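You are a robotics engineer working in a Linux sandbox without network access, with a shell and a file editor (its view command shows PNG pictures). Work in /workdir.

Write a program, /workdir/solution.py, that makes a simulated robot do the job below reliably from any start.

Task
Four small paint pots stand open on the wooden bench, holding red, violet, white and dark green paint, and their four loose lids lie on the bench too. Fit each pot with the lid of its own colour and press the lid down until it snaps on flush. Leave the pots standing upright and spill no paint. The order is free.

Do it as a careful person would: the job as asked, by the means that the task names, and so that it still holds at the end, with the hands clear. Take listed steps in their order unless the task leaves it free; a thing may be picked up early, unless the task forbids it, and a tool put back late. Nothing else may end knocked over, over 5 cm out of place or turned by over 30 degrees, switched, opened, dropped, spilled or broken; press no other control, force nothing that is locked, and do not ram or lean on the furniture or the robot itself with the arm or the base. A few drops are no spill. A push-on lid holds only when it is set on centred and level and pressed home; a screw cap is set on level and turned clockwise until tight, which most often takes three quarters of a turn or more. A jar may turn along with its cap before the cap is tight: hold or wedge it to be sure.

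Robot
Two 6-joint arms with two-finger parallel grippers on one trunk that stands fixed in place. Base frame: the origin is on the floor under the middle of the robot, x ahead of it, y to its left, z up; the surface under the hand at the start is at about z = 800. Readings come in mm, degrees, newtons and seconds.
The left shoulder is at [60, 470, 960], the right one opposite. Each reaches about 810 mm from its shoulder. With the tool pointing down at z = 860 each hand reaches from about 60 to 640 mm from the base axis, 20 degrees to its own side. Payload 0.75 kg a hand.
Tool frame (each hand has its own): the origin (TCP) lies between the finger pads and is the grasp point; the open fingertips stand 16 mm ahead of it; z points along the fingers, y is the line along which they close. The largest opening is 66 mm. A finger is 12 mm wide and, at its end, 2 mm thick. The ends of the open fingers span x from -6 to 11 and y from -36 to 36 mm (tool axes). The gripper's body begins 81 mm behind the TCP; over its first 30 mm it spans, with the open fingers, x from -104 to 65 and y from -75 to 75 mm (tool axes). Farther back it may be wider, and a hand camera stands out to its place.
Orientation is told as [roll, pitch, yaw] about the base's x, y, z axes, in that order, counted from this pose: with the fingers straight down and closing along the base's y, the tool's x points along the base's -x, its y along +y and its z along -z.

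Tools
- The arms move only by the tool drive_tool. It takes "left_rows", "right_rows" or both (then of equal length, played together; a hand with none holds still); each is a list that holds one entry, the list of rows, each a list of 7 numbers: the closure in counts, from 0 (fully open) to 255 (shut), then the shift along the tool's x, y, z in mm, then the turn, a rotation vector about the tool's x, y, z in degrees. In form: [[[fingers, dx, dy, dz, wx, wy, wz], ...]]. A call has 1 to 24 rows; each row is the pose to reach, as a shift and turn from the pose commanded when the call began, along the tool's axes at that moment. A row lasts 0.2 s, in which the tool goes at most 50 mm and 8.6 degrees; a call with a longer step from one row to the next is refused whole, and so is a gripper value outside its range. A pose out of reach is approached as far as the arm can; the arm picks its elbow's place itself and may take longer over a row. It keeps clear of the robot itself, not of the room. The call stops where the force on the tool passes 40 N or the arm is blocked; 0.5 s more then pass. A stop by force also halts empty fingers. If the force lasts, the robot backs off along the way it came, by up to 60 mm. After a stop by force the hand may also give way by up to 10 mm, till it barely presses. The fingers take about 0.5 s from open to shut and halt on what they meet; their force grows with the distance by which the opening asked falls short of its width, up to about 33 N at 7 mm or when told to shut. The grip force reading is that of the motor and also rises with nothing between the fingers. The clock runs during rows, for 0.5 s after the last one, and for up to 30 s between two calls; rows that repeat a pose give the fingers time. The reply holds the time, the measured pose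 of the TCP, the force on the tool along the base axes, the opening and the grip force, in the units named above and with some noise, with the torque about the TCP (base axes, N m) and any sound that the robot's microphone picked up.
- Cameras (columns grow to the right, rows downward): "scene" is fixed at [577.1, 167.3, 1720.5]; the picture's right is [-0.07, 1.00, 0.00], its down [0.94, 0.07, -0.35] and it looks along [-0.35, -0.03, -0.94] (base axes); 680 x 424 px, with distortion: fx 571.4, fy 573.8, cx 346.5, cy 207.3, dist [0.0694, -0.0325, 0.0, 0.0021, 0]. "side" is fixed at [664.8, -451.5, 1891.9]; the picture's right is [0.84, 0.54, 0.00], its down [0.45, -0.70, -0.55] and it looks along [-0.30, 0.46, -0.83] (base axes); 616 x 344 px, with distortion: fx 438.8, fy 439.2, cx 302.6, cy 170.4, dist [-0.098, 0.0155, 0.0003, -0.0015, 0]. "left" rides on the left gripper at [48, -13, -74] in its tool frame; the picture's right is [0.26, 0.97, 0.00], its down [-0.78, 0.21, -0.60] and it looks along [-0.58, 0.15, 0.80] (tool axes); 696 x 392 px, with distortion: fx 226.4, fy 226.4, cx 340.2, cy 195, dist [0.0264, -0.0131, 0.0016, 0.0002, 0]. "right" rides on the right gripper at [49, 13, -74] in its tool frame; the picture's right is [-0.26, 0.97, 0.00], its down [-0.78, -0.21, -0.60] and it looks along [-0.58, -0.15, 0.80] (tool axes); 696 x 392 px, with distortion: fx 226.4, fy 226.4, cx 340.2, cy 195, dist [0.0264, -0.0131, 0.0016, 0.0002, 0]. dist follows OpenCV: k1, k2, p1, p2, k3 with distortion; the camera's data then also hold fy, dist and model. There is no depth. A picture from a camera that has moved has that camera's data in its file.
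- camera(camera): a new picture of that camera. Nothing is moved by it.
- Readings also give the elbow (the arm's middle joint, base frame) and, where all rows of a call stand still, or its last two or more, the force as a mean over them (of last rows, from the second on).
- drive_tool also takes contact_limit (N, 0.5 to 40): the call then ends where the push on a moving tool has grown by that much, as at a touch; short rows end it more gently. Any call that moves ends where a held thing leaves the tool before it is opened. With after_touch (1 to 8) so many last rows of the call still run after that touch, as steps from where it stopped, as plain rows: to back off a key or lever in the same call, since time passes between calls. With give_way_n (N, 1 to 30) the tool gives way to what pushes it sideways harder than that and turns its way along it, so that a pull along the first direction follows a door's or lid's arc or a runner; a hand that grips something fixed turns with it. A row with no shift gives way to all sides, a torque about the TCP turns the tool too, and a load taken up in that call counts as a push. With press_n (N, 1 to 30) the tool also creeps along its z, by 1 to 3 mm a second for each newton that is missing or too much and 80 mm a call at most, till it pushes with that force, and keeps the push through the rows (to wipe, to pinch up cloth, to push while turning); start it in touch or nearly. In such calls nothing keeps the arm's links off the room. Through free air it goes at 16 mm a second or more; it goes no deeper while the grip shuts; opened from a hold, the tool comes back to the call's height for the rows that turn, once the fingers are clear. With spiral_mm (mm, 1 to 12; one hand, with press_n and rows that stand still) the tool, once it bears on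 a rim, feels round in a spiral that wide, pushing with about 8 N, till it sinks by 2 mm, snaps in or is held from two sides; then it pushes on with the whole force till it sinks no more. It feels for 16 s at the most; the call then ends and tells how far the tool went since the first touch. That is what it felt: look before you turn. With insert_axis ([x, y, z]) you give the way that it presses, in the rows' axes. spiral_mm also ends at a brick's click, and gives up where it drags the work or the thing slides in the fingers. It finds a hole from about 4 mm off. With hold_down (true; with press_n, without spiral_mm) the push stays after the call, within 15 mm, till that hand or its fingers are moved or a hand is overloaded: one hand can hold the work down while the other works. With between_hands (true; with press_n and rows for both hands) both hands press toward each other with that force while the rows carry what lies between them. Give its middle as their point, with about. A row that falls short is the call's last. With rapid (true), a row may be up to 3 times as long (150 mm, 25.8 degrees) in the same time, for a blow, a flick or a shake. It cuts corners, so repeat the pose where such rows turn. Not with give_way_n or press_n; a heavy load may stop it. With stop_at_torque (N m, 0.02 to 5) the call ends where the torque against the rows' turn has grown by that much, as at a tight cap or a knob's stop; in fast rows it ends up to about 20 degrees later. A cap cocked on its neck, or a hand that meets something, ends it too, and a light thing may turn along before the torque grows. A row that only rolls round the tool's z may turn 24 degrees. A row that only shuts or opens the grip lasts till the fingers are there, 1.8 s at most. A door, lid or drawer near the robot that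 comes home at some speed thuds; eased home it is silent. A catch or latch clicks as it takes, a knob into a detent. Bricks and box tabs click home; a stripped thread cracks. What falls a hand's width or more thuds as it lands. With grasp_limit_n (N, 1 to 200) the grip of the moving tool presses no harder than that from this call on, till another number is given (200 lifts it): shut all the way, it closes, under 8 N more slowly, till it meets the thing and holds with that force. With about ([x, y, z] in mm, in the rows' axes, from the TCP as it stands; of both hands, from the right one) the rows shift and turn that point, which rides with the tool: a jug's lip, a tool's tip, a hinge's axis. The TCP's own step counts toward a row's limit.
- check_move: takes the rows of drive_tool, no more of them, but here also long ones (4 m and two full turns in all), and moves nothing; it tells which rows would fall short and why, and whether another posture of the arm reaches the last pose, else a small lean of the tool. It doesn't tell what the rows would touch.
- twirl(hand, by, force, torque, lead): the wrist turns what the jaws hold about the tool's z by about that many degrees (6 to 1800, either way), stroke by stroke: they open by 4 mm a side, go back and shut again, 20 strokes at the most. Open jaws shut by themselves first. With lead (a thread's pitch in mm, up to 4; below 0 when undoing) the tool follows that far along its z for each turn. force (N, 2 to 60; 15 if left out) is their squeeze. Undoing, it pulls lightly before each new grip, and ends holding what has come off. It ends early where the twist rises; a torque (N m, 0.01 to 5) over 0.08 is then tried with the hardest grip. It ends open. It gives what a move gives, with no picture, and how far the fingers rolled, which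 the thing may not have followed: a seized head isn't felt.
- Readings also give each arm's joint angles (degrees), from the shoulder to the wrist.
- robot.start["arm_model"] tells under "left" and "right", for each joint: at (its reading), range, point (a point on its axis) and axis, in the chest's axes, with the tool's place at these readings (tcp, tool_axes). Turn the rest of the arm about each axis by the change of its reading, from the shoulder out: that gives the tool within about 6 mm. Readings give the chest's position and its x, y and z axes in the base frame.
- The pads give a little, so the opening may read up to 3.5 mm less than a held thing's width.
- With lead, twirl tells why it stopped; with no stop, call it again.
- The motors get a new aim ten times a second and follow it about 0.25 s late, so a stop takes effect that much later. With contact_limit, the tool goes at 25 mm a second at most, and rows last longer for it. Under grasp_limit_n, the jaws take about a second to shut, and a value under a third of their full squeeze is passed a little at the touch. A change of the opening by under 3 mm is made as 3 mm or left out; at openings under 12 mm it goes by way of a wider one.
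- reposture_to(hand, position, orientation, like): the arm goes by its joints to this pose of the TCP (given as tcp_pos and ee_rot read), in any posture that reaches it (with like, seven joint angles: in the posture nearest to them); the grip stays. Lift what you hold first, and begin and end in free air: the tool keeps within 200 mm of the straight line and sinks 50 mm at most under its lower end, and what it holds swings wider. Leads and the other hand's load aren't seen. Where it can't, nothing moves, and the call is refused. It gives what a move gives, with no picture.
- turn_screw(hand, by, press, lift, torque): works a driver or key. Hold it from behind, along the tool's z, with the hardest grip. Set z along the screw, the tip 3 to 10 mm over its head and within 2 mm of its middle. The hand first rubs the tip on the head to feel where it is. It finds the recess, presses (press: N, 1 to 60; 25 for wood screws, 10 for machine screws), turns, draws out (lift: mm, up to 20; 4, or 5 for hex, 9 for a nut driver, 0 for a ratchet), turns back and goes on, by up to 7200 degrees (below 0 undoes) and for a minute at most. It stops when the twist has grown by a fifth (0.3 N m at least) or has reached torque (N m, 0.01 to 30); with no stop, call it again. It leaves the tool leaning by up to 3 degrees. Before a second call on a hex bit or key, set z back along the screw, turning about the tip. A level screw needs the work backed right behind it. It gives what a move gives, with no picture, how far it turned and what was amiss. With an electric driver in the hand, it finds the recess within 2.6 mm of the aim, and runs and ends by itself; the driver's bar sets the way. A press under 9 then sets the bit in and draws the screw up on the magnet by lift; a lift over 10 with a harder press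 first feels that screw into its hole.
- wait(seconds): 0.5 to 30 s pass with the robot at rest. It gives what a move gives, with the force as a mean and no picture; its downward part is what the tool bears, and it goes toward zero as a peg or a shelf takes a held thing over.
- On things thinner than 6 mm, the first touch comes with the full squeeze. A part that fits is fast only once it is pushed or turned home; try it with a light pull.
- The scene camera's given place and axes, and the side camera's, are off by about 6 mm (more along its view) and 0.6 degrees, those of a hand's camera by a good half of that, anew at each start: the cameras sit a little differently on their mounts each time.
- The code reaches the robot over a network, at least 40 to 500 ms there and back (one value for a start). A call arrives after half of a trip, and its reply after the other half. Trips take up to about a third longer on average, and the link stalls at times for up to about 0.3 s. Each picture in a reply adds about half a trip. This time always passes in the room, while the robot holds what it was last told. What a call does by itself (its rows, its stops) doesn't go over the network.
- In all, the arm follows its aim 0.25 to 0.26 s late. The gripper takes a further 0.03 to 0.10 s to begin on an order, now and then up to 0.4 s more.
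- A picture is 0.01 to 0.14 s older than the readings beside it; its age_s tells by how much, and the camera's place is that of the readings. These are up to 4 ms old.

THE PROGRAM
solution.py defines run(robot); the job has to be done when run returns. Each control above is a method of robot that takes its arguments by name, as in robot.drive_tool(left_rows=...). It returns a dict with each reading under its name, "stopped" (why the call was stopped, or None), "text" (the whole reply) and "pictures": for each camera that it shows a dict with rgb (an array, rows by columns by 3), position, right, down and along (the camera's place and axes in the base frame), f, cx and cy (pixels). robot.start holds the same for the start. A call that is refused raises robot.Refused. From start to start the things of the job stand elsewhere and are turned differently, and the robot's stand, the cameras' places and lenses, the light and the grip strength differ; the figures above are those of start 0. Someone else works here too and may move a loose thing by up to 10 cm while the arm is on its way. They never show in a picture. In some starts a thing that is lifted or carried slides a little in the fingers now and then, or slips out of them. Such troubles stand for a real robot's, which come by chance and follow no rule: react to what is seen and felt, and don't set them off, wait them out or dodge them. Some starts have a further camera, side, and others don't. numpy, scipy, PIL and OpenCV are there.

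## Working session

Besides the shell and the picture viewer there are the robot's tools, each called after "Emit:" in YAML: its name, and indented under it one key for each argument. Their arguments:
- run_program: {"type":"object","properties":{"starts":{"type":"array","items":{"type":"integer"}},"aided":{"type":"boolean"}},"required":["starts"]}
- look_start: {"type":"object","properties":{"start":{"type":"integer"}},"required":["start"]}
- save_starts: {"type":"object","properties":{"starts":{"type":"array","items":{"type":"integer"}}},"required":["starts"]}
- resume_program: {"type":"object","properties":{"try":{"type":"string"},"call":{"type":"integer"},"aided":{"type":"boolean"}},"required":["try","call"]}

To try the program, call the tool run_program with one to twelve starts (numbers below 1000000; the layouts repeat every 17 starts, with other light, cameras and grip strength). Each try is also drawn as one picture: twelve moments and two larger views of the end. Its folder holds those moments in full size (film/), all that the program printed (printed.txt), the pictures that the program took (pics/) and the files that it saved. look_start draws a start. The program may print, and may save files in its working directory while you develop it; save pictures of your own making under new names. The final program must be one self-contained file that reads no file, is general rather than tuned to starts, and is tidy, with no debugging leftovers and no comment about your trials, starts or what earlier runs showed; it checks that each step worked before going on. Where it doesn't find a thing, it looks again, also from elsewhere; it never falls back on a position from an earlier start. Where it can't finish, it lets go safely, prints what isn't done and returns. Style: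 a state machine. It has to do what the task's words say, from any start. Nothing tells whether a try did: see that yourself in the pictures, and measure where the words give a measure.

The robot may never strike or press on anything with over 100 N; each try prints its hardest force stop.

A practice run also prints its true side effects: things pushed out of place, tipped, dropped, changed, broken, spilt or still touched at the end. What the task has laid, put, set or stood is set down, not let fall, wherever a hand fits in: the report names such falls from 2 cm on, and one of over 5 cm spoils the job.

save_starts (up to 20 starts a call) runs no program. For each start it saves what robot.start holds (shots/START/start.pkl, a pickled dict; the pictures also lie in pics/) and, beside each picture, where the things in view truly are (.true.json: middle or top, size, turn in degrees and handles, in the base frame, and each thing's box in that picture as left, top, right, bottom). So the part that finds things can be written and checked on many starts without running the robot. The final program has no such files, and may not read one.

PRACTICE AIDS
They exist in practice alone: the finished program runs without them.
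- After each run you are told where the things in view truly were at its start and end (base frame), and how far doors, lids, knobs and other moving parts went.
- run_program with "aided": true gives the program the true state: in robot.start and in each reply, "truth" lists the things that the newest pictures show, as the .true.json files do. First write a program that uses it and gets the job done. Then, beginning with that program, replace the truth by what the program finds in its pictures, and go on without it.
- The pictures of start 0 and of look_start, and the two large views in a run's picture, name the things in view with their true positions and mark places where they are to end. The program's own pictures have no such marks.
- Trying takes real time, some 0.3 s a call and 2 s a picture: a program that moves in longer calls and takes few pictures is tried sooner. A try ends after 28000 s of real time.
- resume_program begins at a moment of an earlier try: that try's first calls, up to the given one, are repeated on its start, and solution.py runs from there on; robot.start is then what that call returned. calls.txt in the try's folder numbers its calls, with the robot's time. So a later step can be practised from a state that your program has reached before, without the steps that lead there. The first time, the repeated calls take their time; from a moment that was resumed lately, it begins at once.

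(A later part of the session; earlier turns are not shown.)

```bash
cd /workdir; awk '/drag dark green/,0' runs/029_start7/trace.txt | grep -vE "follow|bear" | cut -c1-220 | head -30; echo; awk '/drag white/,/drag dark/' runs/029_start8/trace.txt | grep -vE "follow|bear|line_up" | cut -c1-200
```

```text
[303] drag dark green left (16, 1.5, '') 
    way [423.  24.] ('left', array([363.,  24.]), array([ 55.,  59.,  39., -12.,  87., 114.]), np.float64(168.0))
    dragged dark green [369.  21.] {'name': 'dark green pot lid', 'centre': [365.0, 27.0, 804.0], 'size': [54.0, 54.0, 7.0], 'yaw': -92.0, 'tilt': 0, 'foot_top_z': [800.0, 807.0]}
[323] choose dark green left (16, 1.5, '') 
[323] find_pot dark green left (8, 0.5, '') 
    measure None
find_pot: the dark green pot is not where it was seen
[332] recover dark green left (8, 0.5, '') 
[333] choose dark green left (8, 0.5, '') 
[333] search dark green left (8, 0.5, '') 
     seen lid10/vio[493, 144]0.88 lid10/whi[521, 69]0.82 lid10/red[417, 337]0.74 pot3/dar[526, -17]0.59 lid3/dar[369, 22]0.75 lid3/dar[573, -66]0.45 pot3/dar[525, -17]0.69 pot3/dar[361, -21]0.45 lid3/dar[370, 24]0.49
     pots {'red': [417, 337], 'vio': [493, 144], 'whi': [521, 69], 'dar': [525, -17]} lids {'dar': [369, 22, 807]}
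[364] choose dark green right (8, 0.5, '') 
[364] find_pot dark green right (30, 4.6, '') 
    measure [526.45 -17.56 859.74] gap [ 0.45  0.44  0.14 -0.    0.    1.6 ]
[373] find_lid dark green right (30, 4.6, '') 
[379] grasp dark green right (30, 4.6, '') c2.1 q[ 67.  48.  68. -30.  57.  83.]
    look 383  w65.5 [] 
    measure [368.63  23.79 807.17] gap [ 0.63 -0.21  0.17  0.04 -0.18 -3.03]
      share 0.94
    look 389 lid-goal [ 1.27  3.82 -0.2   0.27 -0.24 -2.91] grip [ 0.5  1.3 -1.6  0.3 -0.  -0. ] w52.6 [0.77, 0.8] 
[390] bring dark green right (30, 4.6, '') 
    look 393 lid-goal [ 5.58  5.18 28.78  2.13 -2.62 -1.28] grip [ 0.   1.2 -1.7  0.4 -3.4 -1.5] w52.6 [0.59, 0.59] 
    measure [526.34 -17.39 859.87] gap [-0.1   0.17  0.13 -0.   -0.   -0.52]
[393] set_on dark green right (30, 4.6, '') c0.0 q[44. 46. 59. -1. 45.  7.]
    look 402 lid-goal [ 0.2   0.36  9.44  0.41 -0.86 -0.39] grip [-0.   1.2 -1.7  0.4 -3.3 -1.7] w52.6 [0.61, 0.61] T [0. 0.] z 869.0 tilt 1 dyaw 0.0 pot [524.0, -12.0, 830.0] 0
    line_up 6 calls [-0.37 -0.2   0.    0.05 -0.5  -0.39] gap 5.8
    look 405 lid-goal [-1.02 -1.38  2.05 -0.42 -0.33 -0.48] grip [-0.1  1.2 -1.6  0.3 -3.3 -1.8] w52.6 [0.61, 0.61] T [ 0. -1.] z 861.0 tilt 1 dyaw 1.0 pot [523.0, -13.0, 830.0] 0
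[405] press dark green right (30, 4.6, '') 
    look 408 lid-goal [-0.93 -1.48  1.44 -0.17 -0.76 -0.63] grip [-0.1  1.2 -1.6  0.2 -3.7 -1.9] w52.6 [0.62, 0.62] T [0. 0.] z 861.0 tilt 1 dyaw 1.0 pot [523.0, -14.0, 830.0] 0

[207] drag white left (16, 1.3, '') 
    way [ 374. -138.] ('left', array([344.  , -86.04]), array([ 56.,  59.,  47.,  30.,  49., -47.]), np.float64(144.0))
    dragged white [350. -91.] {'name': 'white pot lid', 'centre': [344.0, -94.0, 804.0], 'size': [54.0, 54.0, 7.0], 'yaw': -90.0, 'tilt': 0, 'foot_top_z': [800.0, 807.0]}
[226] choose white left (16, 1.3, '') 
[227] find_pot white right (0, 0.4, '') 
    measure [ 449.02 -133.46  860.25] gap [ 0.02 -0.46  0.65  0.   -0.   -2.29]
[236] find_lid white right (0, 0.4, '') 
[242] grasp white right (0, 0.4, '') c0.4 q[ 53.  33.  89.   1.  56. -36.]
    look 246  w65.9 [] 
    measure [347.77 -91.46 808.23] gap [-0.23 -0.46  1.23 -0.01 -0.01 -0.16]
      share 0.98
    look 251 lid-goal [-1.39 -0.25  1.06  0.2   0.11  0.21] grip [-2.8  1.  -0.4  0.  -0.3  0.2] w52.6 [0.06, 0.85] 
[252] bring white right (0, 0.4, '') 
      STOP 253 stopped in row 9 (right hand): the held thing left the tool; the commanded pose is now the measured one
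bring: the lid has slipped out of the fingers
[253] recover white right (0, 0.4, '') 
[254] choose white right (0, 0.4, '') 
[254] search white right (0, 0.4, '') 
     seen lid10/vio[448, 115]0.87 lid10/red[417, 317]0.76 lid3/whi[471, -14]0.79 pot3/dar[366, 23]0.51 lid3/dar[378, -21]0.68 pot3/dar[439, -211]0.90 pot3/whi[450, -133]0.83 lid10/vio[451, 112]0.56 li
     pots {'red': [417, 317], 'vio': [448, 115], 'whi': [450, -133], 'dar': [439, -211]} lids {'dar': [378, -21, 807], 'whi': [471, -14, 807]}
[285] choose white left (0, 0.4, '') 
[286] find_pot white right (24, 2.8, '') 
    measure [ 448.75 -133.5   860.57] gap [-0.25 -0.5   0.97  0.   -0.   -2.76]
[295] find_lid white right (24, 2.8, '') 
[301] grasp white right (24, 2.8, '') c1.2 q[ 55.  53.  55. -23.  61.  73.]
    look 305  w65.9 [] 
    recognise [0.19, 0.19, 0.19, 0.28] None
    measure [464.4  -17.13 810.65] gap [-6.6  -0.13  3.65  0.06  0.23  0.79]
      share 0.69
      UNDERSIDE
    reach right 1 calls [ 0.09  0.73 -0.91 -0.12  0.18 -0.05] [ 56.  52.  57. -23.  61.  73.]
    look 310 lid-goal [-6.5   1.34  3.26  0.19  0.44  0.7 ] grip [0. 0. 0. 0. 0. 0.] w51.8 [] 
[311] turn_over white right (24, 2.8, '') 
    look 316  w65.5 [] 
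    recognise [0.22, 0.33, 0.25, 0.63] [-1.67  3.53 -7.9  -8.1  -1.47  4.74]
    reach left 4 calls [-0.09  0.74 -0.81  0.03  0.23  0.24] [ 40.  10. 120. 112.  48. -42.]
    look 322  w65.5 [] 
    recognise [0.23, 0.31, 0.22, 0.56] [ 1.3  -2.32  0.01  0.39 -0.42  2.13]
    reach left 4 calls [ 1.82  0.31  0.82 -0.02 -0.26  0.18] [ 43.  12. 118. 116.  44. -44.]
    look 328  w65.5 [] 
    recognise [0.22, 0.35, 0.2, 0.43] [ 0.51  0.34  0.1   1.61  0.18 -0.24]
    reach left 2 calls [-0.11 -1.    0.79  0.07 -0.08 -0.15] [ 44.  14. 115. 113.  42. -41.]
    reach right 1 calls [-1.06  0.2   0.14 -0.26 -0.41  0.13] [ 39.  19. 122. 123.  66.  32.]
    look 336 lid-goal [-136.     35.03  179.81  -71.36   -0.86   10.95] grip [ -1.    0.3   4.3   1.1 -23.8   0.1] w51.8 [0.23, 0.32] 
[336] put_down white left (24, 2.8, '') 
     bare (array([335.,  75.]), np.float64(5.9)) right 8
[341] choose white left (24, 2.8, '') 
[341] find_lid white left (0, 3.0, 'RELAY') 
[347] grasp white left (0, 3.0, 'RELAY') c0.1 q[ 54.  36.  84.   3.  62. -80.]
    look 351  w65.9 [] 
    recognise [0.13, 0.19, 0.59, 0.21] [ 0.26 -0.12 -0.21 -0.22 -0.42  0.92]
    measure [335.9   74.71 807.26] gap [-0.1  -0.29  0.26 -0.04 -0.01  1.53]
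      share 0.92
    look 356 lid-goal [ 0.39 -1.23 -0.17 -0.25  0.59  1.43] grip [-0.1 -0.5 -0.5 -0.2 -0.5 -0.3] w52.9 [0.61, 0.61] 
[357] put_down white left (0, 3.0, 'RELAY') 
     bare (array([335.,  75.]), np.float64(5.8)) right 8
[362] choose white left (0, 3.0, 'RELAY') 
[362] find_lid white left (0, 5.5, 'RELAY') 
[368] grasp white left (0, 5.5, 'RELAY') c0.1 q[ 54.  36.  85.   3.  62. -80.]
    look 372  w65.9 [] 
    recognise [0.58, 0.21, 0.14, 0.53] [-0.3  -0.32 -0.83 -1.16 -0.45  0.92]
    measure [335.42  75.91 807.21] gap [ 0.42 -0.09  0.21 -0.01  0.01  2.98]
      share 0.92
    look 377 lid-goal [-0.03  0.6   0.29  0.28  0.29  2.59] grip [-0.  -0.4 -0.5 -0.1 -0.2 -0.4] w52.9 [0.6, 0.6] 
[378] put_down white left (0, 5.5, 'RELAY') 
     bare (array([335.,  75.]), np.float64(5.8)) right 8
[383] choose white left (0, 5.5, 'RELAY') 
[383] find_lid white left (8, 7.7, 'RELAY') 
[389] grasp white left (8, 7.7, 'RELAY') c0.4 q[ 57.  37.  83.  -6.  64. 107.]
    look 393  w65.9 [] 
    recognise [0.13, 0.46, 0.39, 0.18] [-0.09 -0.6  -0.18  0.02  0.83  2.92]
    measure [334.55  76.59 807.16] gap [-0.45 -0.41  0.16 -0.05  0.08  3.23]
      share 0.93
    look 399 lid-goal [ 2.17 -2.58 -0.69  0.57 -0.19  3.23] grip [ 1.3 -0.6 -1.6  0.2 -0.7  0.2] w52.9 [0.63, 0.63] 
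[400] put_down white left (8, 7.7, 'RELAY') 
     bare (array([335.,  75.]), np.float64(5.8)) right 8
[405] choose white left (8, 7.7, 'RELAY') 
[405] find_lid white left (0, 10.1, 'RELAY') 
[411] grasp white left (0, 10.1, 'RELAY') c0.1 q[ 54.  36.  84.   3.  62. -80.]
    look 415  w65.9 [] 
    recognise [0.1, 0.18, 0.34, 0.48] [ 0.93  0.1  -0.2  -0.66  0.72 -0.07]
    measure [335.48  72.17 807.27] gap [ 0.48  0.17  0.27 -0.01  0.04  0.11]
      share 0.92
    look 420 lid-goal [ 1.55 -0.63 -0.05 -0.38  0.15 -0.01] grip [ 2.  -0.4 -0.5  0.1 -0.3 -0.1] w52.9 [0.6, 0.62] 
[421] put_down white left (0, 10.1, 'RELAY') 
     bare (array([335.,  75.]), np.float64(5.8)) right 8
[426] choose white left (0, 10.1, 'RELAY') 
[426] find_lid white left (8, 12.2, 'RELAY') 
[432] grasp white left (8, 12.2, 'RELAY') c0.4 q[ 57.  37.  82.  -6.  64. 107.]
    look 436  w65.9 [] 
    recognise [0.13, 0.45, 0.39, 0.22] [ 0.32 -0.7   0.16 -0.18  0.68 -0.2 ]
    measure [337.23  74.81 806.95] gap [ 0.23 -0.19 -0.05 -0.03  0.05 -0.1 ]
      share 0.93
    look 441 lid-goal [ 2.68 -2.03 -0.62  0.51 -0.39 -0.24] grip [ 0.3 -0.5 -1.9  0.1 -0.9 -0.2] w52.6 [0.69, 0.69] 
[442] put_down white left (8, 12.2, 'RELAY') 
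     bare (array([335.,  75.]), np.float64(5.8)) right 8
[447] choose white left (8, 12.2, 'RELAY') 
[447] find_lid white left (16, 14.3, 'RELAY') 
[453] grasp white left (16, 14.3, 'RELAY') c0.6 q[ 61.  39.  80. -14.  68. 114.]
    look 457  w65.9 [] 
    recognise [0.36, 0.28, 0.26, 0.29] None
    measure [334.67  73.64 806.88] gap [-0.33 -0.36 -0.12 -0.04  0.03 -0.05]
      share 0.97
    look 463 lid-goal [ 2.64 -2.27 -0.92  0.4  -0.25 -0.76] grip [ 2.5 -0.4 -2.6  0.2 -0.5 -0.3] w52.9 [0.66, 0.67] 
[464] put_down white left (16, 14.3, 'RELAY') 
     bare (array([335.,  75.]), np.float64(5.8)) right 8
[469] choose white left (16, 14.3, 'RELAY') 
[470] find_pot white right (16, 13.0, '') 
    measure [ 448.9  -133.35  860.12] gap [-0.1  -0.35  0.52  0.   -0.   -2.35]
[479] find_lid white right (16, 13.0, '') 
[485] grasp white right (16, 13.0, '') c12.0 q[65. 49. 60. -6. 54. 24.]
    look 489  w65.9 [] 
    recognise [0.12, 0.13, 0.56, 0.35] [ 0.15 -0.04 -0.8   1.05 -1.91 -0.13]
    measure [336.88  72.6  807.95] gap [-0.12 -0.4   0.95  0.05  0.07 -0.76]
      share 0.94
    look 495 lid-goal [-1.88  1.95  0.83  0.33  0.22 -1.27] grip [-1.2  0.8 -2.2  0.1  0.1 -0.5] w52.6 [0.38, 0.77] 
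[496] bring white right (16, 13.0, '') 
    look 499 lid-goal [-0.24 14.37 27.58  1.96 -0.65 -1.51] grip [-2.1  0.8 -3.6 -0.2 -2.1 -2.3] w52.6 [0.58, 0.63] 
    measure [ 448.7  -133.51  860.19] gap [-0.2  -0.16  0.07 -0.   -0.   -1.27]
[499] set_on white right (16, 13.0, '') c0.1 q[ 37.  28.  88.  15.  52. -50.]
    look 507 lid-goal [ 1.13  0.61 11.92  0.82 -0.55 -0.03] grip [-2.3  0.8 -3.4 -0.1 -1.7 -2.4] w52.6 [0.64, 0.64] T [1. 1.] z 871.0 tilt 1 dyaw 0.0 pot [445.0, -135.0, 830.0] 0
    look 510 lid-goal [-0.18 -0.51  1.97 -0.03  0.53 -0.01] grip [-2.4  0.8 -3.3 -0.1 -1.6 -2.3] w52.6 [0.62, 0.62] T [0. 0.] z 861.0 tilt 0 dyaw -1.0 pot [445.0, -135.0, 830.0] 0
[510] press white right (16, 13.0, '') 
    look 513 lid-goal [-0.07 -0.37  1.48 -0.06  0.49 -0.05] grip [-2.3  0.8 -3.3 -0.1 -1.6 -2.4] w52.6 [0.62, 0.62] T [ 0. -1.] z 861.0 tilt 0 dyaw -1.0 pot [445.0, -135.0, 830.0] 0
       heard: snap
[515] release white right (16, 13.0, '') 
[517] check white right (16, 13.0, '') 
    look 519  w65.9 [] T [0. 0.] z 860.0 tilt 0 dyaw 0.0 pot [444.0, -136.0, 830.0] 0
    recognise [0.69, 0.15, 0.18, 0.21] [-0.38 -0.37  0.73 -0.41  0.51  0.12]
The white lid sits flush on its pot.
[519] choose white right (16, 13.0, '') 
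[519] drag dark green right (16, 13.0, '') 
```

```bash
cd /workdir; ls; wc -l src/*.py; cat src/e_plan.py
```

```text
dev
pics
runs
shots
solution.py
src
src_bak2
src_bak3
start0
  198 src/a_geom.py
  193 src/b_cam.py
  292 src/c_see.py
  288 src/d_arm.py
  142 src/e_plan.py
  527 src/f_job.py
 1640 total


# ---------------------------------------------------------------- planning

LEANS = (0, 8, 16, 24, 30, 36, 42, -12, -24, -34)
MEETING_POINT = (335.0, 0.0, 988.0)
MIDDLE = flat_pose(330, 0, LOOSE_LID.height, 45)  # both hands reach the bench here

# x, y, z, azimuth, lean and bank of the left hand's survey poses; the right hand's are their mirror images.
SURVEY = ((380, 230, 1030, 0, 0, 0), (420, 310, 980, 0, 18, 0), (410, 260, 980, 25, 0, 0), (420, 230, 980, 0, 0, 15),
          (380, 180, 960, 0, -8, 0), (400, 170, 980, 10, 5, -15), (440, 140, 990, -10, 15, 0), (380, 120, 990, -45, 0, 0),
          (470, 80, 960, -40, 25, 0), (430, 220, 970, -105, 0, 0))
SECOND_SURVEY = ((320, 90, 1010, -20, 0, 0), (310, 330, 1010, 0, -10, 0), (450, 460, 1030, 0, 0, 0), (520, 300, 1000, 20, 10, 0),
                 (490, 170, 980, -60, 15, 0), (420, 30, 980, -50, 22, 0), (380, 160, 1000, 70, 0, 0))


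def survey_postures(arm, poses):
    tools = [pose((x, arm.side * y, z), attitude(arm.side * azimuth, lean) @ turn(arm.side * bank, 0, 0))
             for x, y, z, azimuth, lean, bank in poses]
    return [joints for joints in map(arm.joints_for, tools) if joints is not None and joints[2] > 35]


def planned_grip(lean):
    """Pose of a lid in the tool's frame when leaning fingers take it with their lowest corners on the bench."""
    contact = np.array([1 + lean / 12, 0, TIP_Z - LID_HEIGHT / 2 + abs(lean) / 20])
    rotation = attitude(0, lean)
    return inverse(pose(-LID_HEIGHT / 2 * UP - rotation @ contact, rotation))


def clearance(tool, pots, hand=OPEN_HAND):
    """Least gap between the gripper and the pots, or between its body and the bench."""
    points = carry(tool, hand)
    gaps = [np.maximum(np.linalg.norm(points[:, :2] - pot[:2, 3], axis=1) - LID_RADIUS - 2, points[:, 2] - LIDDED_POT.height).min()
            for pot in pots]
    return min(gaps + [points[hand[:, 2] < -40, 2].min() - BENCH_Z])


@dataclass
class Station:
    """A posture that brings a held lid to a pose, and how awkward it is."""
    joints: np.ndarray
    lid: np.ndarray
    cost: float


@dataclass
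class Plan:
    """How a lid is to be taken, and how awkward that is."""
    colour: str
    arm: Arm
    lean: float
    cost: float
    relay: bool = False  # only lay the lid down in the middle, from where it is easier to take to its pot


def cost_of(station):
    return np.inf if station is None else station.cost


def best_station(arm, grip, place, pots, side_cost=lambda lid: 0.0):
    """The easiest of the four ways in which a hand can bring a lid to a place; or None."""
    stations = []
    for lid in quarters(place):
        tool = lid @ inverse(grip)
        joints = arm.joints_for(tool)
        gap = clearance(tool, [pot for pot in pots if distance(pot, place) > 40])
        if joints is not None and joints[2] > 15 and gap > 4:
            strain = np.maximum([(60 - joints[2]) / 12, abs(joints[3]) / 40, (abs(joints[5]) - 60) / 80, (20 - gap) / 8], 0)
            stations.append(Station(joints, lid, (strain ** 2).sum() + side_cost(lid)))
    return min(stations, key=lambda station: station.cost, default=None)


def fingertip_path(arm, places, pots):
    """Postures that take the shut fingertips through some places, leaning clear of the pots; or None."""
    options = []
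    for azimuth, lean in product(range(0, 360, 30), (0, 12, 24, 36)):
        tools = [nudged(pose(place[:3, 3], attitude(azimuth, lean)), [0, 0, -TIP_Z, 0, 0, 0]) for place in places]
        gap = min(clearance(tool, pots, SHUT_HAND) for tool in tools)
        if gap > 4:
            options.append((min(gap, 16) - lean / 8, tools))
    for _, tools in sorted(options, key=lambda option: -option[0]):
        postures = [arm.joints_for(tool) for tool in tools]
        if all(joints is not None and joints[2] > 25 and abs(joints[5]) < 130 for joints in postures):
            return postures
    return None


def tip_spots(lid):
    """The places beside a lid where the open fingertips come down."""
    return carry(lid, np.concatenate([level_grid((-10, 11, side * 34 - 5, side * 34 + 6), -4.0, 1.5) for side in (1, -1)]))


def on_top(pot):
    """Pose of a lid that closes a pot."""
    return flat_pose(*pot[:2, 3], LIDDED_POT.height, yaw_of(pot))


def lookouts(arm, joints, place, shape):
    """Postures above a working posture that show a thing well: from one side, from the other and from the middle."""
    working = arm.tool_at(joints)
    frame = turn(0, 0, azimuth_of(working))
    trial = copy(arm.last_view)
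    arm.mask_hand(trial, arm.grip)
    least_bend = min(joints[2] - 4, 43)
    postures = []
    for offsets in ((45, 65, 85), (-45, -65, -85), (-20, 0, 20)):
        options = []
        for sideways, ahead, height, tip in product(offsets, (-70, -45, -20, 0, 20), (0, 30, 60), (-8, 0, 10, 20)):
            position = np.r_[place[:2, 3], CLEAR_Z + 30 + height] + frame @ [ahead, sideways, 0]
            tool = pose(position, working[:3, :3] @ turn(0, tip, 0))
            trial.pose = tool @ arm.calibration.seat()
            sight = trial.pose[:3, 3] - place[:3, 3]
            options.append((in_sight(trial, place, shape.radius + 1) ** 4 * sight[2] / np.linalg.norm(sight) ** 1.5, tool))
        for _, tool in sorted(options, key=lambda option: -option[0]):
            posture = arm.joints_for(tool)
            if posture is not None and posture[2] > least_bend and abs(posture[5] - joints[5]) < 90:
                postures.append(posture)
                break
    return postures or [arm.raised(joints, arm.shortfall(joints) + 20)]


def meeting(giver, taker):
    """Postures in which two hands face each other over the bench's front, the second one standing off from the lid
    that the first one holds; and the pose of that lid as the second one will take it."""
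    guess = [45, 22, 120, 125, 64, 0]
    options = []
    for swing, roll in product((90, 75, 60), (0, 90, 180, 270)):
        offered = pose(MEETING_POINT, turn(-giver.side * swing, 0, 0) @ TOOL_DOWN @ turn(0, 0, roll))
        for lid in quarters(nudged(offered @ giver.grip, [0, 0, -LID_HEIGHT, 180, 0, 0]))[1::2]:
            first, second = giver.joints_for(offered, guess), taker.joints_for(facing(lid, 60), guess)
            if first is not None and second is not None:
                cost = sum((joints[3] / 120) ** 2 + (40 / joints[4]) ** 2 + (joints[5] / 120) ** 2 + arm.shortfall(joints) / 10
                           for arm, joints in ((giver, first), (taker, second)))
                options.append((cost, first, second, lid))
    if not options:
        raise Setback("the hands cannot meet")
    return min(options, key=lambda option: option[0])[1:]


def facing(lid, standoff):
    """Pose of a tool that is square to a lid and stands off from the grasp."""
    return nudged(lid @ inverse(planned_grip(0)), [0, 0, -standoff, 0, 0, 0])
```

```bash
cd /workdir; cat src/f_job.py
```

```text
# ---------------------------------------------------------------- what is known

class Bench:
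    """Where the pots and the loose lids were last seen."""

    def __init__(self):
        self.pots, self.lids = {}, {}  # by colour
        self.faces = {}  # the tops of the lids that have been handled, each in its four quarter turns
        self.closed = set()
        self.views = {}  # each hand's last survey
        self.decoys = []  # places where something only looked like a pot or a lid

    def is_adrift(self, colour):
        """A lid that has been handled and is not home may lie on any pot, or upside down with its colour faded."""
        return colour in self.faces and colour not in self.closed

    def stray(self, colour):
        """Whose lid it most likely is that lies upside down where the one of this colour was expected."""
        return min(filter(self.is_adrift, COLOURS), key=lambda other: (other != colour, other in self.lids), default=colour)

    def correct(self, expected, colour, lid):
        """One lid has turned up in the place of another, which may still lie beneath it."""
        if self.is_adrift(expected) or not self.is_adrift(colour):
            del self.lids[expected]
        self.lids[colour] = lid

    def recognise_any(self, colour, view, guess, reach):
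        """The top of a lid that is adrift, most likely the one of this colour."""
        for other in sorted(filter(self.is_adrift, COLOURS), key=lambda other: other != colour):
            face, lid = recognise(self.faces[other], view, guess, reach)
            if face:
                return face, lid
        raise Setback(f"the top of the {colour} lid is not seen")

    def could_be_pot(self, seen, colour):
        return seen.colour == colour and (seen.shape is OPEN_POT or seen.shape is LIDDED_POT and not self.is_adrift(colour))

    def could_be_lid(self, seen, colour):
        if any(distance(seen.place, lid) < 25 for other, lid in self.lids.items() if other != colour):
            return False
        if self.is_adrift(colour):
            return seen.shape is LOOSE_LID or seen.shape is LIDDED_POT and seen.colour == colour
        return seen.shape is LOOSE_LID and seen.colour == colour

    def update(self, known, colour, sightings):
        def merit(seen):
            unmoved = colour in known and distance(seen.place, known[colour]) < 25
            doubts = sum(distance(seen.place, decoy) < 25 for decoy in self.decoys)
            return seen.score + 0.3 * (seen.colour == colour) + unmoved - 0.3 * doubts

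        near = [seen for seen in sightings if colour not in known or distance(seen.place, known[colour]) < 130]
        best = max(near, key=merit, default=None)
        if best is not None and (merit(best) > 0.35 or best.colour == colour and best.score > 0.6):
            known[colour] = best.place

    def note(self, sightings):
        for colour in sorted(COLOURS, key=lambda colour: colour not in self.lids):
            self.update(self.pots, colour, [seen for seen in sightings if self.could_be_pot(seen, colour)])
            if colour not in self.closed:
                self.update(self.lids, colour, [seen for seen in sightings if self.could_be_lid(seen, colour)])

    def note_surveys(self):
        """Take in what the surveys show. While no lid has been handled, all else that looks like one is a decoy."""
        sightings = [seen for views in self.views.values() for seen in find_things(views, BENCH_AREA)]
        self.note(sightings)
        if not self.faces:
            known = [*self.pots.values(), *self.lids.values()]
            self.decoys += [seen.place for seen in sightings if all(distance(seen.place, place) > 25 for place in known)]

    def pick_station(self, arm, lean, colour):
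        return best_station(arm, planned_grip(lean), self.lids[colour], self.pots.values(),
                            lambda lid: 12 * clutter(self.views[arm.hand], tip_spots(lid)))

    def pot_station(self, arm, grip, pot):
        return best_station(arm, grip, on_top(pot), self.pots.values())

    def bare_station(self, arm, grip, near, onward):
        """An easy way to lay a lid on bare bench close to a place, where it suits an onward plan; or None."""
        pots = list(self.pots.values())
        taken = pots + list(self.lids.values())
        spots = [flat_pose(x, y, LOOSE_LID.height, yaw) for x, y, yaw in product(range(310, 470, 25), range(-350, 351, 25), (0, 45))]
        stations = []
        for spot in sorted(spots, key=lambda spot: distance(spot, near)):
            room = min((distance(spot, place) for place in taken), default=np.inf)
            if len(stations) < 50 and room > 72:
                litter = clutter(self.views[arm.hand], level_grid(around(spot, 42), BENCH_Z, 3.0))
                pickup = min(cost_of(best_station(onward.arm, planned_grip(onward.lean), spot, pots)), 20)
                cost = 30 * litter + 2 * pickup + distance(spot, near) / 30 + max(90 - room, 0) / 6
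                station = best_station(arm, grip, spot, pots, lambda lid: cost)
                stations += [station] if station else []
        return min(stations, key=lambda station: station.cost, default=None)

    def way_out(self, colour, arms):
        """An arm, its postures and the place to which they draw a lid that cannot be gripped where it lies; or None."""
        lid, pots = self.lids[colour], list(self.pots.values())
        options = []
        for arm, bearing, length in product(arms, range(0, 360, 20), (60, 100)):
            places = [shifted(lid, turn(0, 0, bearing) @ [step, 0, 0]) for step in range(0, length + 1, 20)]
            if all(distance(place, pot) > min(distance(lid, pot) - 2, 60) for place, pot in product(places, pots)):
                pickup = min(cost_of(best_station(arm, planned_grip(lean), places[-1], pots)) for lean in (0, 24))
                litter = clutter(self.views[arm.hand], level_grid(around(places[-1], 30), BENCH_Z, 3.0))
                options.append((min(pickup, 20) + 30 * litter + distance(places[-1], MIDDLE) / 30 + length / 20, arm, places))
        for _, arm, places in sorted(options, key=lambda option: option[0]):
            postures = fingertip_path(arm, places, pots)
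            if postures:
                return arm, postures, places[-1]
        return None


# ---------------------------------------------------------------- the job

class Job:
    """The state machine. Each state is a method that does one step, checks it and returns the next state."""

    PICKS, SEARCHES, DRAGS = 14, 4, 4  # for each colour
    LANDINGS, SETBACKS = 7, 40
    PRESS_FORCES = (8, 14, 20, 26, 32, 38, 44)
    SUNK, SEATED = -4.0, 2.0  # between these heights, counted from a closed lid's, a lid has gone over the rim

    def __init__(self, robot):
        self.robot = robot
        self.arms = [Arm(robot, hand) for hand in HANDS]
        self.bench = Bench()
        self.count = Counter()
        self.doubts = {}  # by colour
        self.plan = self.colour = None
        self.station = None  # for the lid on the bench or on its pot, whichever comes next
        self.pot = None  # exact pose of the pot, as the working hand measured it

    def run(self):
        state = self.prepare
        while state:
            try:
                state = state()
            except (Setback, self.robot.Refused) as reason:
                print(f"{state.__name__}: {reason}")
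                state = self.recover if self.allows("setback", self.SETBACKS + 5) else None
        for colour in COLOURS:
            if colour not in self.bench.closed:
                print(f"Not done: the {colour} pot is not closed.")
            elif colour in self.doubts:
                print(f"Not sure: the {colour} lid {self.doubts[colour]}.")

    def allows(self, what, limit):
        self.count[what] += 1
        return self.count[what] <= limit

    @property
    def other(self):
        return self.arms[self.arm is self.arms[0]]

    def use(self, arm):
        self.arm = arm
        if not self.other.at_home:
            self.other.home()

    def tour(self, postures):
        views = []
        for posture in postures:
            self.arm.travel(posture)
            views.append(self.arm.look())
        return views

    def lose(self, known, what):
        self.bench.decoys.append(known.pop(self.colour))
        return Setback(f"the {self.colour} {what} is not where it was seen")

    def has_moved(self, known, views):
        """Take in close views of the present lid or pot and of its surroundings."""
        expected = known[self.colour]
        self.bench.note(find_things(views, around(expected, 140)))
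        return distance(known[self.colour], expected) > 20

    def examine_lid(self, view):
        """Exact pose of the lid below the hand, its face unless it lies upside down, and whether all of it shows."""
        bench, expected = self.bench, self.station.lid
        handled = self.colour in bench.faces
        face, lid = recognise(bench.faces[self.colour], view, expected, 9) if handled else (None, None)
        askew = face and not lies_flat(lid)
        lid, share = (lid, 1.0) if askew else measure_lid(view, expected)
        if lid is None:
            raise self.lose(bench.lids, "lid")
        overturned = not face and is_underside(view, lid, suspected=handled)
        colour = bench.stray(self.colour) if overturned else paint_of(view, lid, set(COLOURS) - bench.closed) or self.colour
        if colour != self.colour:
            bench.correct(self.colour, colour, lid)
            raise Setback(f"the {colour} lid lies where the {self.colour} one was expected")
        if overturned or askew:
            return lid, face, True
        whole = share > 0.7
        if face and whole or not handled:
            bench.faces[colour] = [LidFace(view, turned) for turned in quarters(lid)]
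        return lid, LidFace(view, lid), whole

    def lid_height(self):
        """How far the held lid stands above a closed one."""
        return (self.arm.tool @ self.arm.grip)[2, 3] - LIDDED_POT.height

    def is_cocked(self):
        return tilt_of(self.arm.tool @ self.arm.grip) > 5.5

    def is_seated(self):
        return self.SUNK <= self.lid_height() <= self.SEATED and not self.is_cocked()

    def has_slid(self):
        """Whether the held lid has shifted so far between the fingers that it needs a new grip."""
        slip = pose_gap(np.eye(4), inverse(planned_grip(self.plan.lean)) @ self.arm.grip)
        return slip[2] < -4.5 or np.abs(slip[:3]).max() > 8 or np.abs(slip[3:]).max() > 12

    def lower_lid(self, depth):
        self.arm.settle(self.arm.landing(self.arm.joints, shifted(self.station.lid, -depth * UP)))

    def ways(self, colour):
        """Each hand at each lean; a way that has been tried on this lid counts as harder."""
        return [Plan(colour, arm, lean, abs(lean) / 20 + 1.5 * (lean < 0) + 0.5 * self.count[colour, arm.hand, lean])
                for arm, lean in product(self.arms, LEANS) if arm.hand in self.bench.views]

    def delivery_cost(self, way):
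        return cost_of(self.bench.pot_station(way.arm, planned_grip(way.lean), self.bench.pots[way.colour]))

    def onward_plan(self, colour):
        """The easiest way to take a lid from the middle to its pot."""
        plans = self.ways(colour)
        for plan in plans:
            plan.cost += cost_of(best_station(plan.arm, planned_grip(plan.lean), MIDDLE, [])) + self.delivery_cost(plan)
        return min(plans, key=lambda plan: plan.cost)

    def plans(self, colour):
        """All ways to take a lid to its pot, straight or by way of the middle."""
        relay = self.onward_plan(colour).cost + 2.5 + 2 * self.count["relay", colour]
        plans = []
        for way in self.ways(colour):
            pick = way.cost + cost_of(self.bench.pick_station(way.arm, way.lean, colour))
            plans += [replace(way, cost=pick + self.delivery_cost(way)), replace(way, cost=pick + relay, relay=True)]
        return [plan for plan in plans if plan.cost < np.inf]

    def align_hands(self):
        """Make the hands agree on where the things stand that they have both seen."""
        left, right = (find_things(self.bench.views.get(hand, []), BENCH_AREA) for hand in HANDS)
        gaps = [pose_gap(first.place, second.place)[:3] for first, second in product(left, right)
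                if (first.shape, first.colour) == (second.shape, second.colour) and distance(first.place, second.place) < 45]
        for arm in self.arms if gaps else []:
            arm.calibration.move_by(arm.side * np.median(gaps, 0) / 2)

    def aim_at_pot(self):
        grip = planned_grip(self.plan.lean) if self.arm.grip is None else self.arm.grip
        self.station = self.bench.pot_station(self.arm, grip, self.bench.pots[self.colour] if self.pot is None else self.pot)
        if self.station is None:
            raise Setback(f"the hand cannot bring the {self.colour} lid to its pot")

    def aim_at_lid(self):
        self.station = self.bench.pick_station(self.arm, self.plan.lean, self.colour)
        if self.station is None:
            raise Setback(f"the hand cannot get at the {self.colour} lid")

    # ---- states

    def prepare(self):
        """Survey the bench with each hand; the same pictures show how that hand truly stands."""
        for arm in self.arms:
            if not arm.at_home:
                arm.home()
        for arm, poses in product(self.arms, (SURVEY, SECOND_SURVEY)):
            if arm.hand not in self.bench.views:
                self.use(arm)
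                for view in self.tour(survey_postures(arm, poses)):
                    arm.calibration.add(view)
                if arm.calibration.solve():
                    self.bench.views[arm.hand] = list(arm.calibration.views)
        if not self.bench.views:
            raise Setback("the bench is not recognised")
        self.align_hands()
        self.bench.note_surveys()
        return self.choose

    def choose(self):
        """Take the next colour, with the hand and the lean that suit both its lid and its pot."""
        bench = self.bench
        left = [colour for colour in COLOURS if colour not in bench.closed and self.count["pick", colour] < self.PICKS]
        found = [colour for colour in left if colour in bench.lids and colour in bench.pots]
        if self.count["setback"] > self.SETBACKS:
            return self.finish
        if any(self.allows(("search", colour), self.SEARCHES) for colour in left if colour not in found):
            return self.search
        plans = [plan for colour in found for plan in self.plans(colour)]
        if not plans:
            self.colour = next((colour for colour in found if self.allows(("drag", colour), self.DRAGS)), None)
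            return self.drag if self.colour else self.search if left and self.allows("last search", self.SEARCHES) else self.finish
        # A lid that has fallen goes first, as it may lie on another lid or on a pot.
        order = {colour: self.count["pick", colour] - 8 * bench.is_adrift(colour) for colour in found}
        self.plan = min(plans, key=lambda plan: plan.cost + 2 * (plan.arm is not self.arm) + order[plan.colour])
        self.colour, self.pot = self.plan.colour, None
        self.count[self.colour, self.plan.arm.hand, self.plan.lean] += 1
        self.count["relay", self.colour] += self.plan.relay
        self.use(self.plan.arm)
        return self.find_pot if on_bench(bench.lids[self.colour]) and not self.plan.relay else self.find_lid

    def search(self):
        """Look over the whole bench again, from other places each time."""
        self.count["search"] += 1
        poses = (SURVEY[1::2], SURVEY[::2], SECOND_SURVEY)[self.count["search"] % 3]
        for arm in (self.arm, self.other):
            if arm.hand in self.bench.views:
                self.use(arm)
                self.bench.views[arm.hand] = self.tour(survey_postures(arm, poses))
        self.bench.note_surveys()
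        return self.choose

    def drag(self):
        """Draw a lid that the open fingers cannot get at into the open, with shut fingertips on its top."""
        bench = self.bench
        way = on_bench(bench.lids[self.colour]) and bench.way_out(self.colour, [arm for arm in self.arms if arm.hand in bench.views])
        if not way:
            return self.search
        arm, postures, place = way
        self.use(arm)
        views = self.tour(lookouts(arm, postures[0], bench.lids[self.colour], LOOSE_LID)[:2])
        if self.has_moved(bench.lids, views):
            raise Setback(f"the {self.colour} lid has been moved")
        arm.set_fingers(SHUT)
        arm.travel(arm.raised(postures[0], 10))
        arm.follow([arm.raised(joints, -8) for joints in postures], 4, touching=True)
        arm.rise()
        arm.let_go()
        bench.lids[self.colour] = place
        bench.note(find_things(self.tour(lookouts(arm, postures[-1], place, LOOSE_LID)[:2]), around(place, 100)))
        return self.choose

    def find_pot(self):
        """Measure the pot from postures close to the one that will set the lid on."""
        arm, self.pot = self.arm, None
        self.aim_at_pot()
        views = self.tour(lookouts(arm, self.station.joints, self.bench.pots[self.colour], OPEN_POT))
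        arm.calibration.improve(views)
        if self.has_moved(self.bench.pots, views):
            if arm.grip is not None and self.allows(("follow", self.colour), 3):
                return self.find_pot
            raise Setback(f"the {self.colour} pot has been moved")
        self.pot = measure_pot(views, self.bench.pots[self.colour])
        if self.pot is None:
            raise self.lose(self.bench.pots, "pot")
        self.bench.pots[self.colour] = self.pot
        return self.find_lid if arm.grip is None else self.set_on

    def find_lid(self):
        """See that the lid and what stands around it are still where they were."""
        self.aim_at_lid()
        views = self.tour(lookouts(self.arm, self.station.joints, self.bench.lids[self.colour], LOOSE_LID)[:2])
        if self.has_moved(self.bench.lids, views):
            raise Setback(f"the {self.colour} lid has been moved")
        self.aim_at_lid()
        return self.grasp

    def grasp(self):
        """Take the lid by two sides, with the fingertips down on the bench."""
        arm, grip = self.arm, planned_grip(self.plan.lean)
        arm.travel(arm.raised(self.station.joints, 22))
        lid, face, whole = self.examine_lid(arm.look())
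        self.count["pick", self.colour] += 1
        self.count["landing"] = self.count["search", self.colour] = 0
        arm.descend(lid @ inverse(grip), touching=lies_flat(lid))
        arm.set_fingers(SHUT)
        if abs(arm.opening - 2 * LID_RADIUS + 1) > 2.5:
            raise Setback(f"the fingers did not close on the {self.colour} lid")
        arm.grip, arm.face = grip, face
        arm.look()
        if (inverse(grip) @ arm.grip)[2, 3] < -4:
            arm.let_go()
            raise Setback(f"the fingers hold only the edge of the {self.colour} lid")
        del self.bench.lids[self.colour]
        if face and not on_bench(lid) and distance(lid, self.bench.pots[self.colour]) < 20 and self.is_seated():
            self.station.lid = on_top(lid)
            return self.press
        arm.rise()
        return self.turn_over if face is None else self.bring if whole and not self.plan.relay else self.put_down

    def turn_over(self):
        """Hold an overturned lid out to the other hand, which takes it from its top."""
        giver, taker = self.arm, self.other
        offering, waiting, lid = meeting(giver, taker)
        giver.travel(offering)
        taker.travel(waiting)
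        try:
            for reach, standoff in ((25, 30), (8, 12), (6, -2)):
                face, lid = self.bench.recognise_any(self.colour, taker.look(), lid, reach)
                taker.reach(facing(lid, standoff))
            taker.set_fingers(SHUT)
            if not taker.holds_lid:
                raise Setback(f"the other hand did not get the {self.colour} lid")
            taker.grip, taker.face = planned_grip(0), face
            self.arm = taker
        finally:
            self.other.let_go()
            self.other.reach(nudged(self.other.tool, [0, 0, -50, 0, 0, 0]))
            self.other.home()
        taker.look()
        return self.put_down

    def bring(self):
        """Take the lid to a place over its pot and a little beyond, from where one picture shows them both."""
        arm = self.arm
        if self.pot is None:
            return self.find_pot
        self.aim_at_pot()
        peep = arm.joints_for(nudged(self.station.lid, [22 - self.plan.lean / 2, 0, 28, 0, 0, 0]) @ inverse(arm.grip))
        arm.travel(arm.raised(self.station.joints, 28) if peep is None else peep)
        seen = measure_pot([arm.look()], self.pot, least_sight=0.2)
        if seen is None or distance(seen, self.pot) > 2.5:
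            return self.find_pot
        if self.count["landing"]:  # the last landing may have pushed the pot a little
            self.pot = seen
        return self.set_on

    def set_on(self):
        """Line the lid up just over the rim and lower it lightly."""
        arm = self.arm
        if not self.allows("landing", self.LANDINGS):
            raise Setback(f"the {self.colour} lid does not go on")
        self.aim_at_pot()
        goal = self.station.lid
        arm.travel(arm.swung(self.station.joints, 22))
        arm.move([arm.swung(self.station.joints, 11)], 5)
        arm.line_up(shifted(goal, LID_OVERLAP * UP))
        self.lower_lid(2)
        arm.look()
        lid, height = arm.tool @ arm.grip, self.lid_height()
        centred = distance(lid, goal) < (5 if height < self.SEATED else 2.2)
        if arm.snapped or centred and height < 5.5 and not self.is_cocked():
            return self.press
        return self.put_down if self.has_slid() else self.bring

    def press(self):
        """Press harder step by step until the lid snaps; not hard, though, on one that tips or stays up on the rim."""
        arm, posture = self.arm, self.arm.joints
        rim_force = 20 if self.count["landing"] <= 2 else 26
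        stopped = False
        for force in self.PRESS_FORCES:
            if not arm.snapped and not arm.bear(posture, force):
                stopped = True
            if arm.snapped:
                break
            arm.look()
            height = self.lid_height()
            if self.is_cocked() or height < self.SUNK or height > self.SEATED and (force >= rim_force or stopped):
                break
        if not stopped:  # after a force stop the robot eases off by itself
            arm.relax()
        if arm.snapped:
            return self.release
        if not self.is_seated():
            return self.put_down if self.has_slid() else self.bring
        # A seated lid is never lifted again: if it holds after all, the pot would come with it.
        return self.regrip if self.allows(("regrip", self.colour), 2) else self.release

    def regrip(self):
        """Let a seated lid that will not snap settle by itself, and take hold of it again."""
        arm = self.arm
        held = arm.grip, arm.face
        arm.let_go()
        arm.set_fingers(SHUT)
        arm.grip, arm.face = held
        arm.look()
        return self.press

    def release(self):
        """Let go of the lid once the closed pot, which a force stop may have lifted, stands on the bench."""
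        arm = self.arm
        for depth in (2, 7, 12):
            if arm.holds_lid and self.lid_height() > self.SEATED:
                self.lower_lid(depth)
        self.bench.closed.add(self.colour)
        if not arm.snapped:
            self.doubts[self.colour] = "was pressed hard, but not heard to snap"
        arm.let_go()
        arm.rise()
        return self.check

    def check(self):
        """The lid has to be seen level and at the height of a closed one, from here or from elsewhere."""
        arm, goal = self.arm, self.station.lid
        for posture in [None, *lookouts(arm, arm.joints, goal, LIDDED_POT)]:
            view = arm.look() if posture is None else self.tour([posture])[0]
            lid = recognise(self.bench.faces[self.colour], view, goal, 10)[1]
            if lid is not None and abs(lid[2, 3] - goal[2, 3]) < 1.8 and tilt_of(lid) < 2.5:
                print(f"The {self.colour} lid sits flush on its pot.")
                return self.choose
        self.doubts[self.colour] = "was not seen flush"
        return self.choose

    def put_down(self):
        """Lay the held lid on bare bench: close by if this hand is to take it up again, else in the middle."""
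        arm, bench = self.arm, self.bench
        onward = self.onward_plan(self.colour) if self.colour in bench.pots else self.plan
        near = arm.tool if onward.arm is arm and not self.plan.relay else MIDDLE
        station = bench.bare_station(arm, arm.grip, near, onward) or bench.bare_station(arm, planned_grip(16), near, onward)
        if station is None:
            raise Setback("there is no room to lay the lid down")
        arm.travel(arm.raised(station.joints, 12))
        arm.settle(arm.raised(station.joints, -3))
        arm.let_go()
        bench.lids[self.colour] = station.lid
        arm.rise()
        return self.choose

    def recover(self):
        """Set down what is held and get clear."""
        arm = self.arm
        if arm.snapped:
            return self.release
        if arm.grip is not None and arm.holds_lid:
            return self.put_down
        arm.let_go()
        arm.rise()
        return self.choose if self.bench.views else self.prepare

    def finish(self):
        for arm in self.arms:
            if not arm.at_home:
                arm.home()
        return None


def run(robot):
    Job(robot).run()
```

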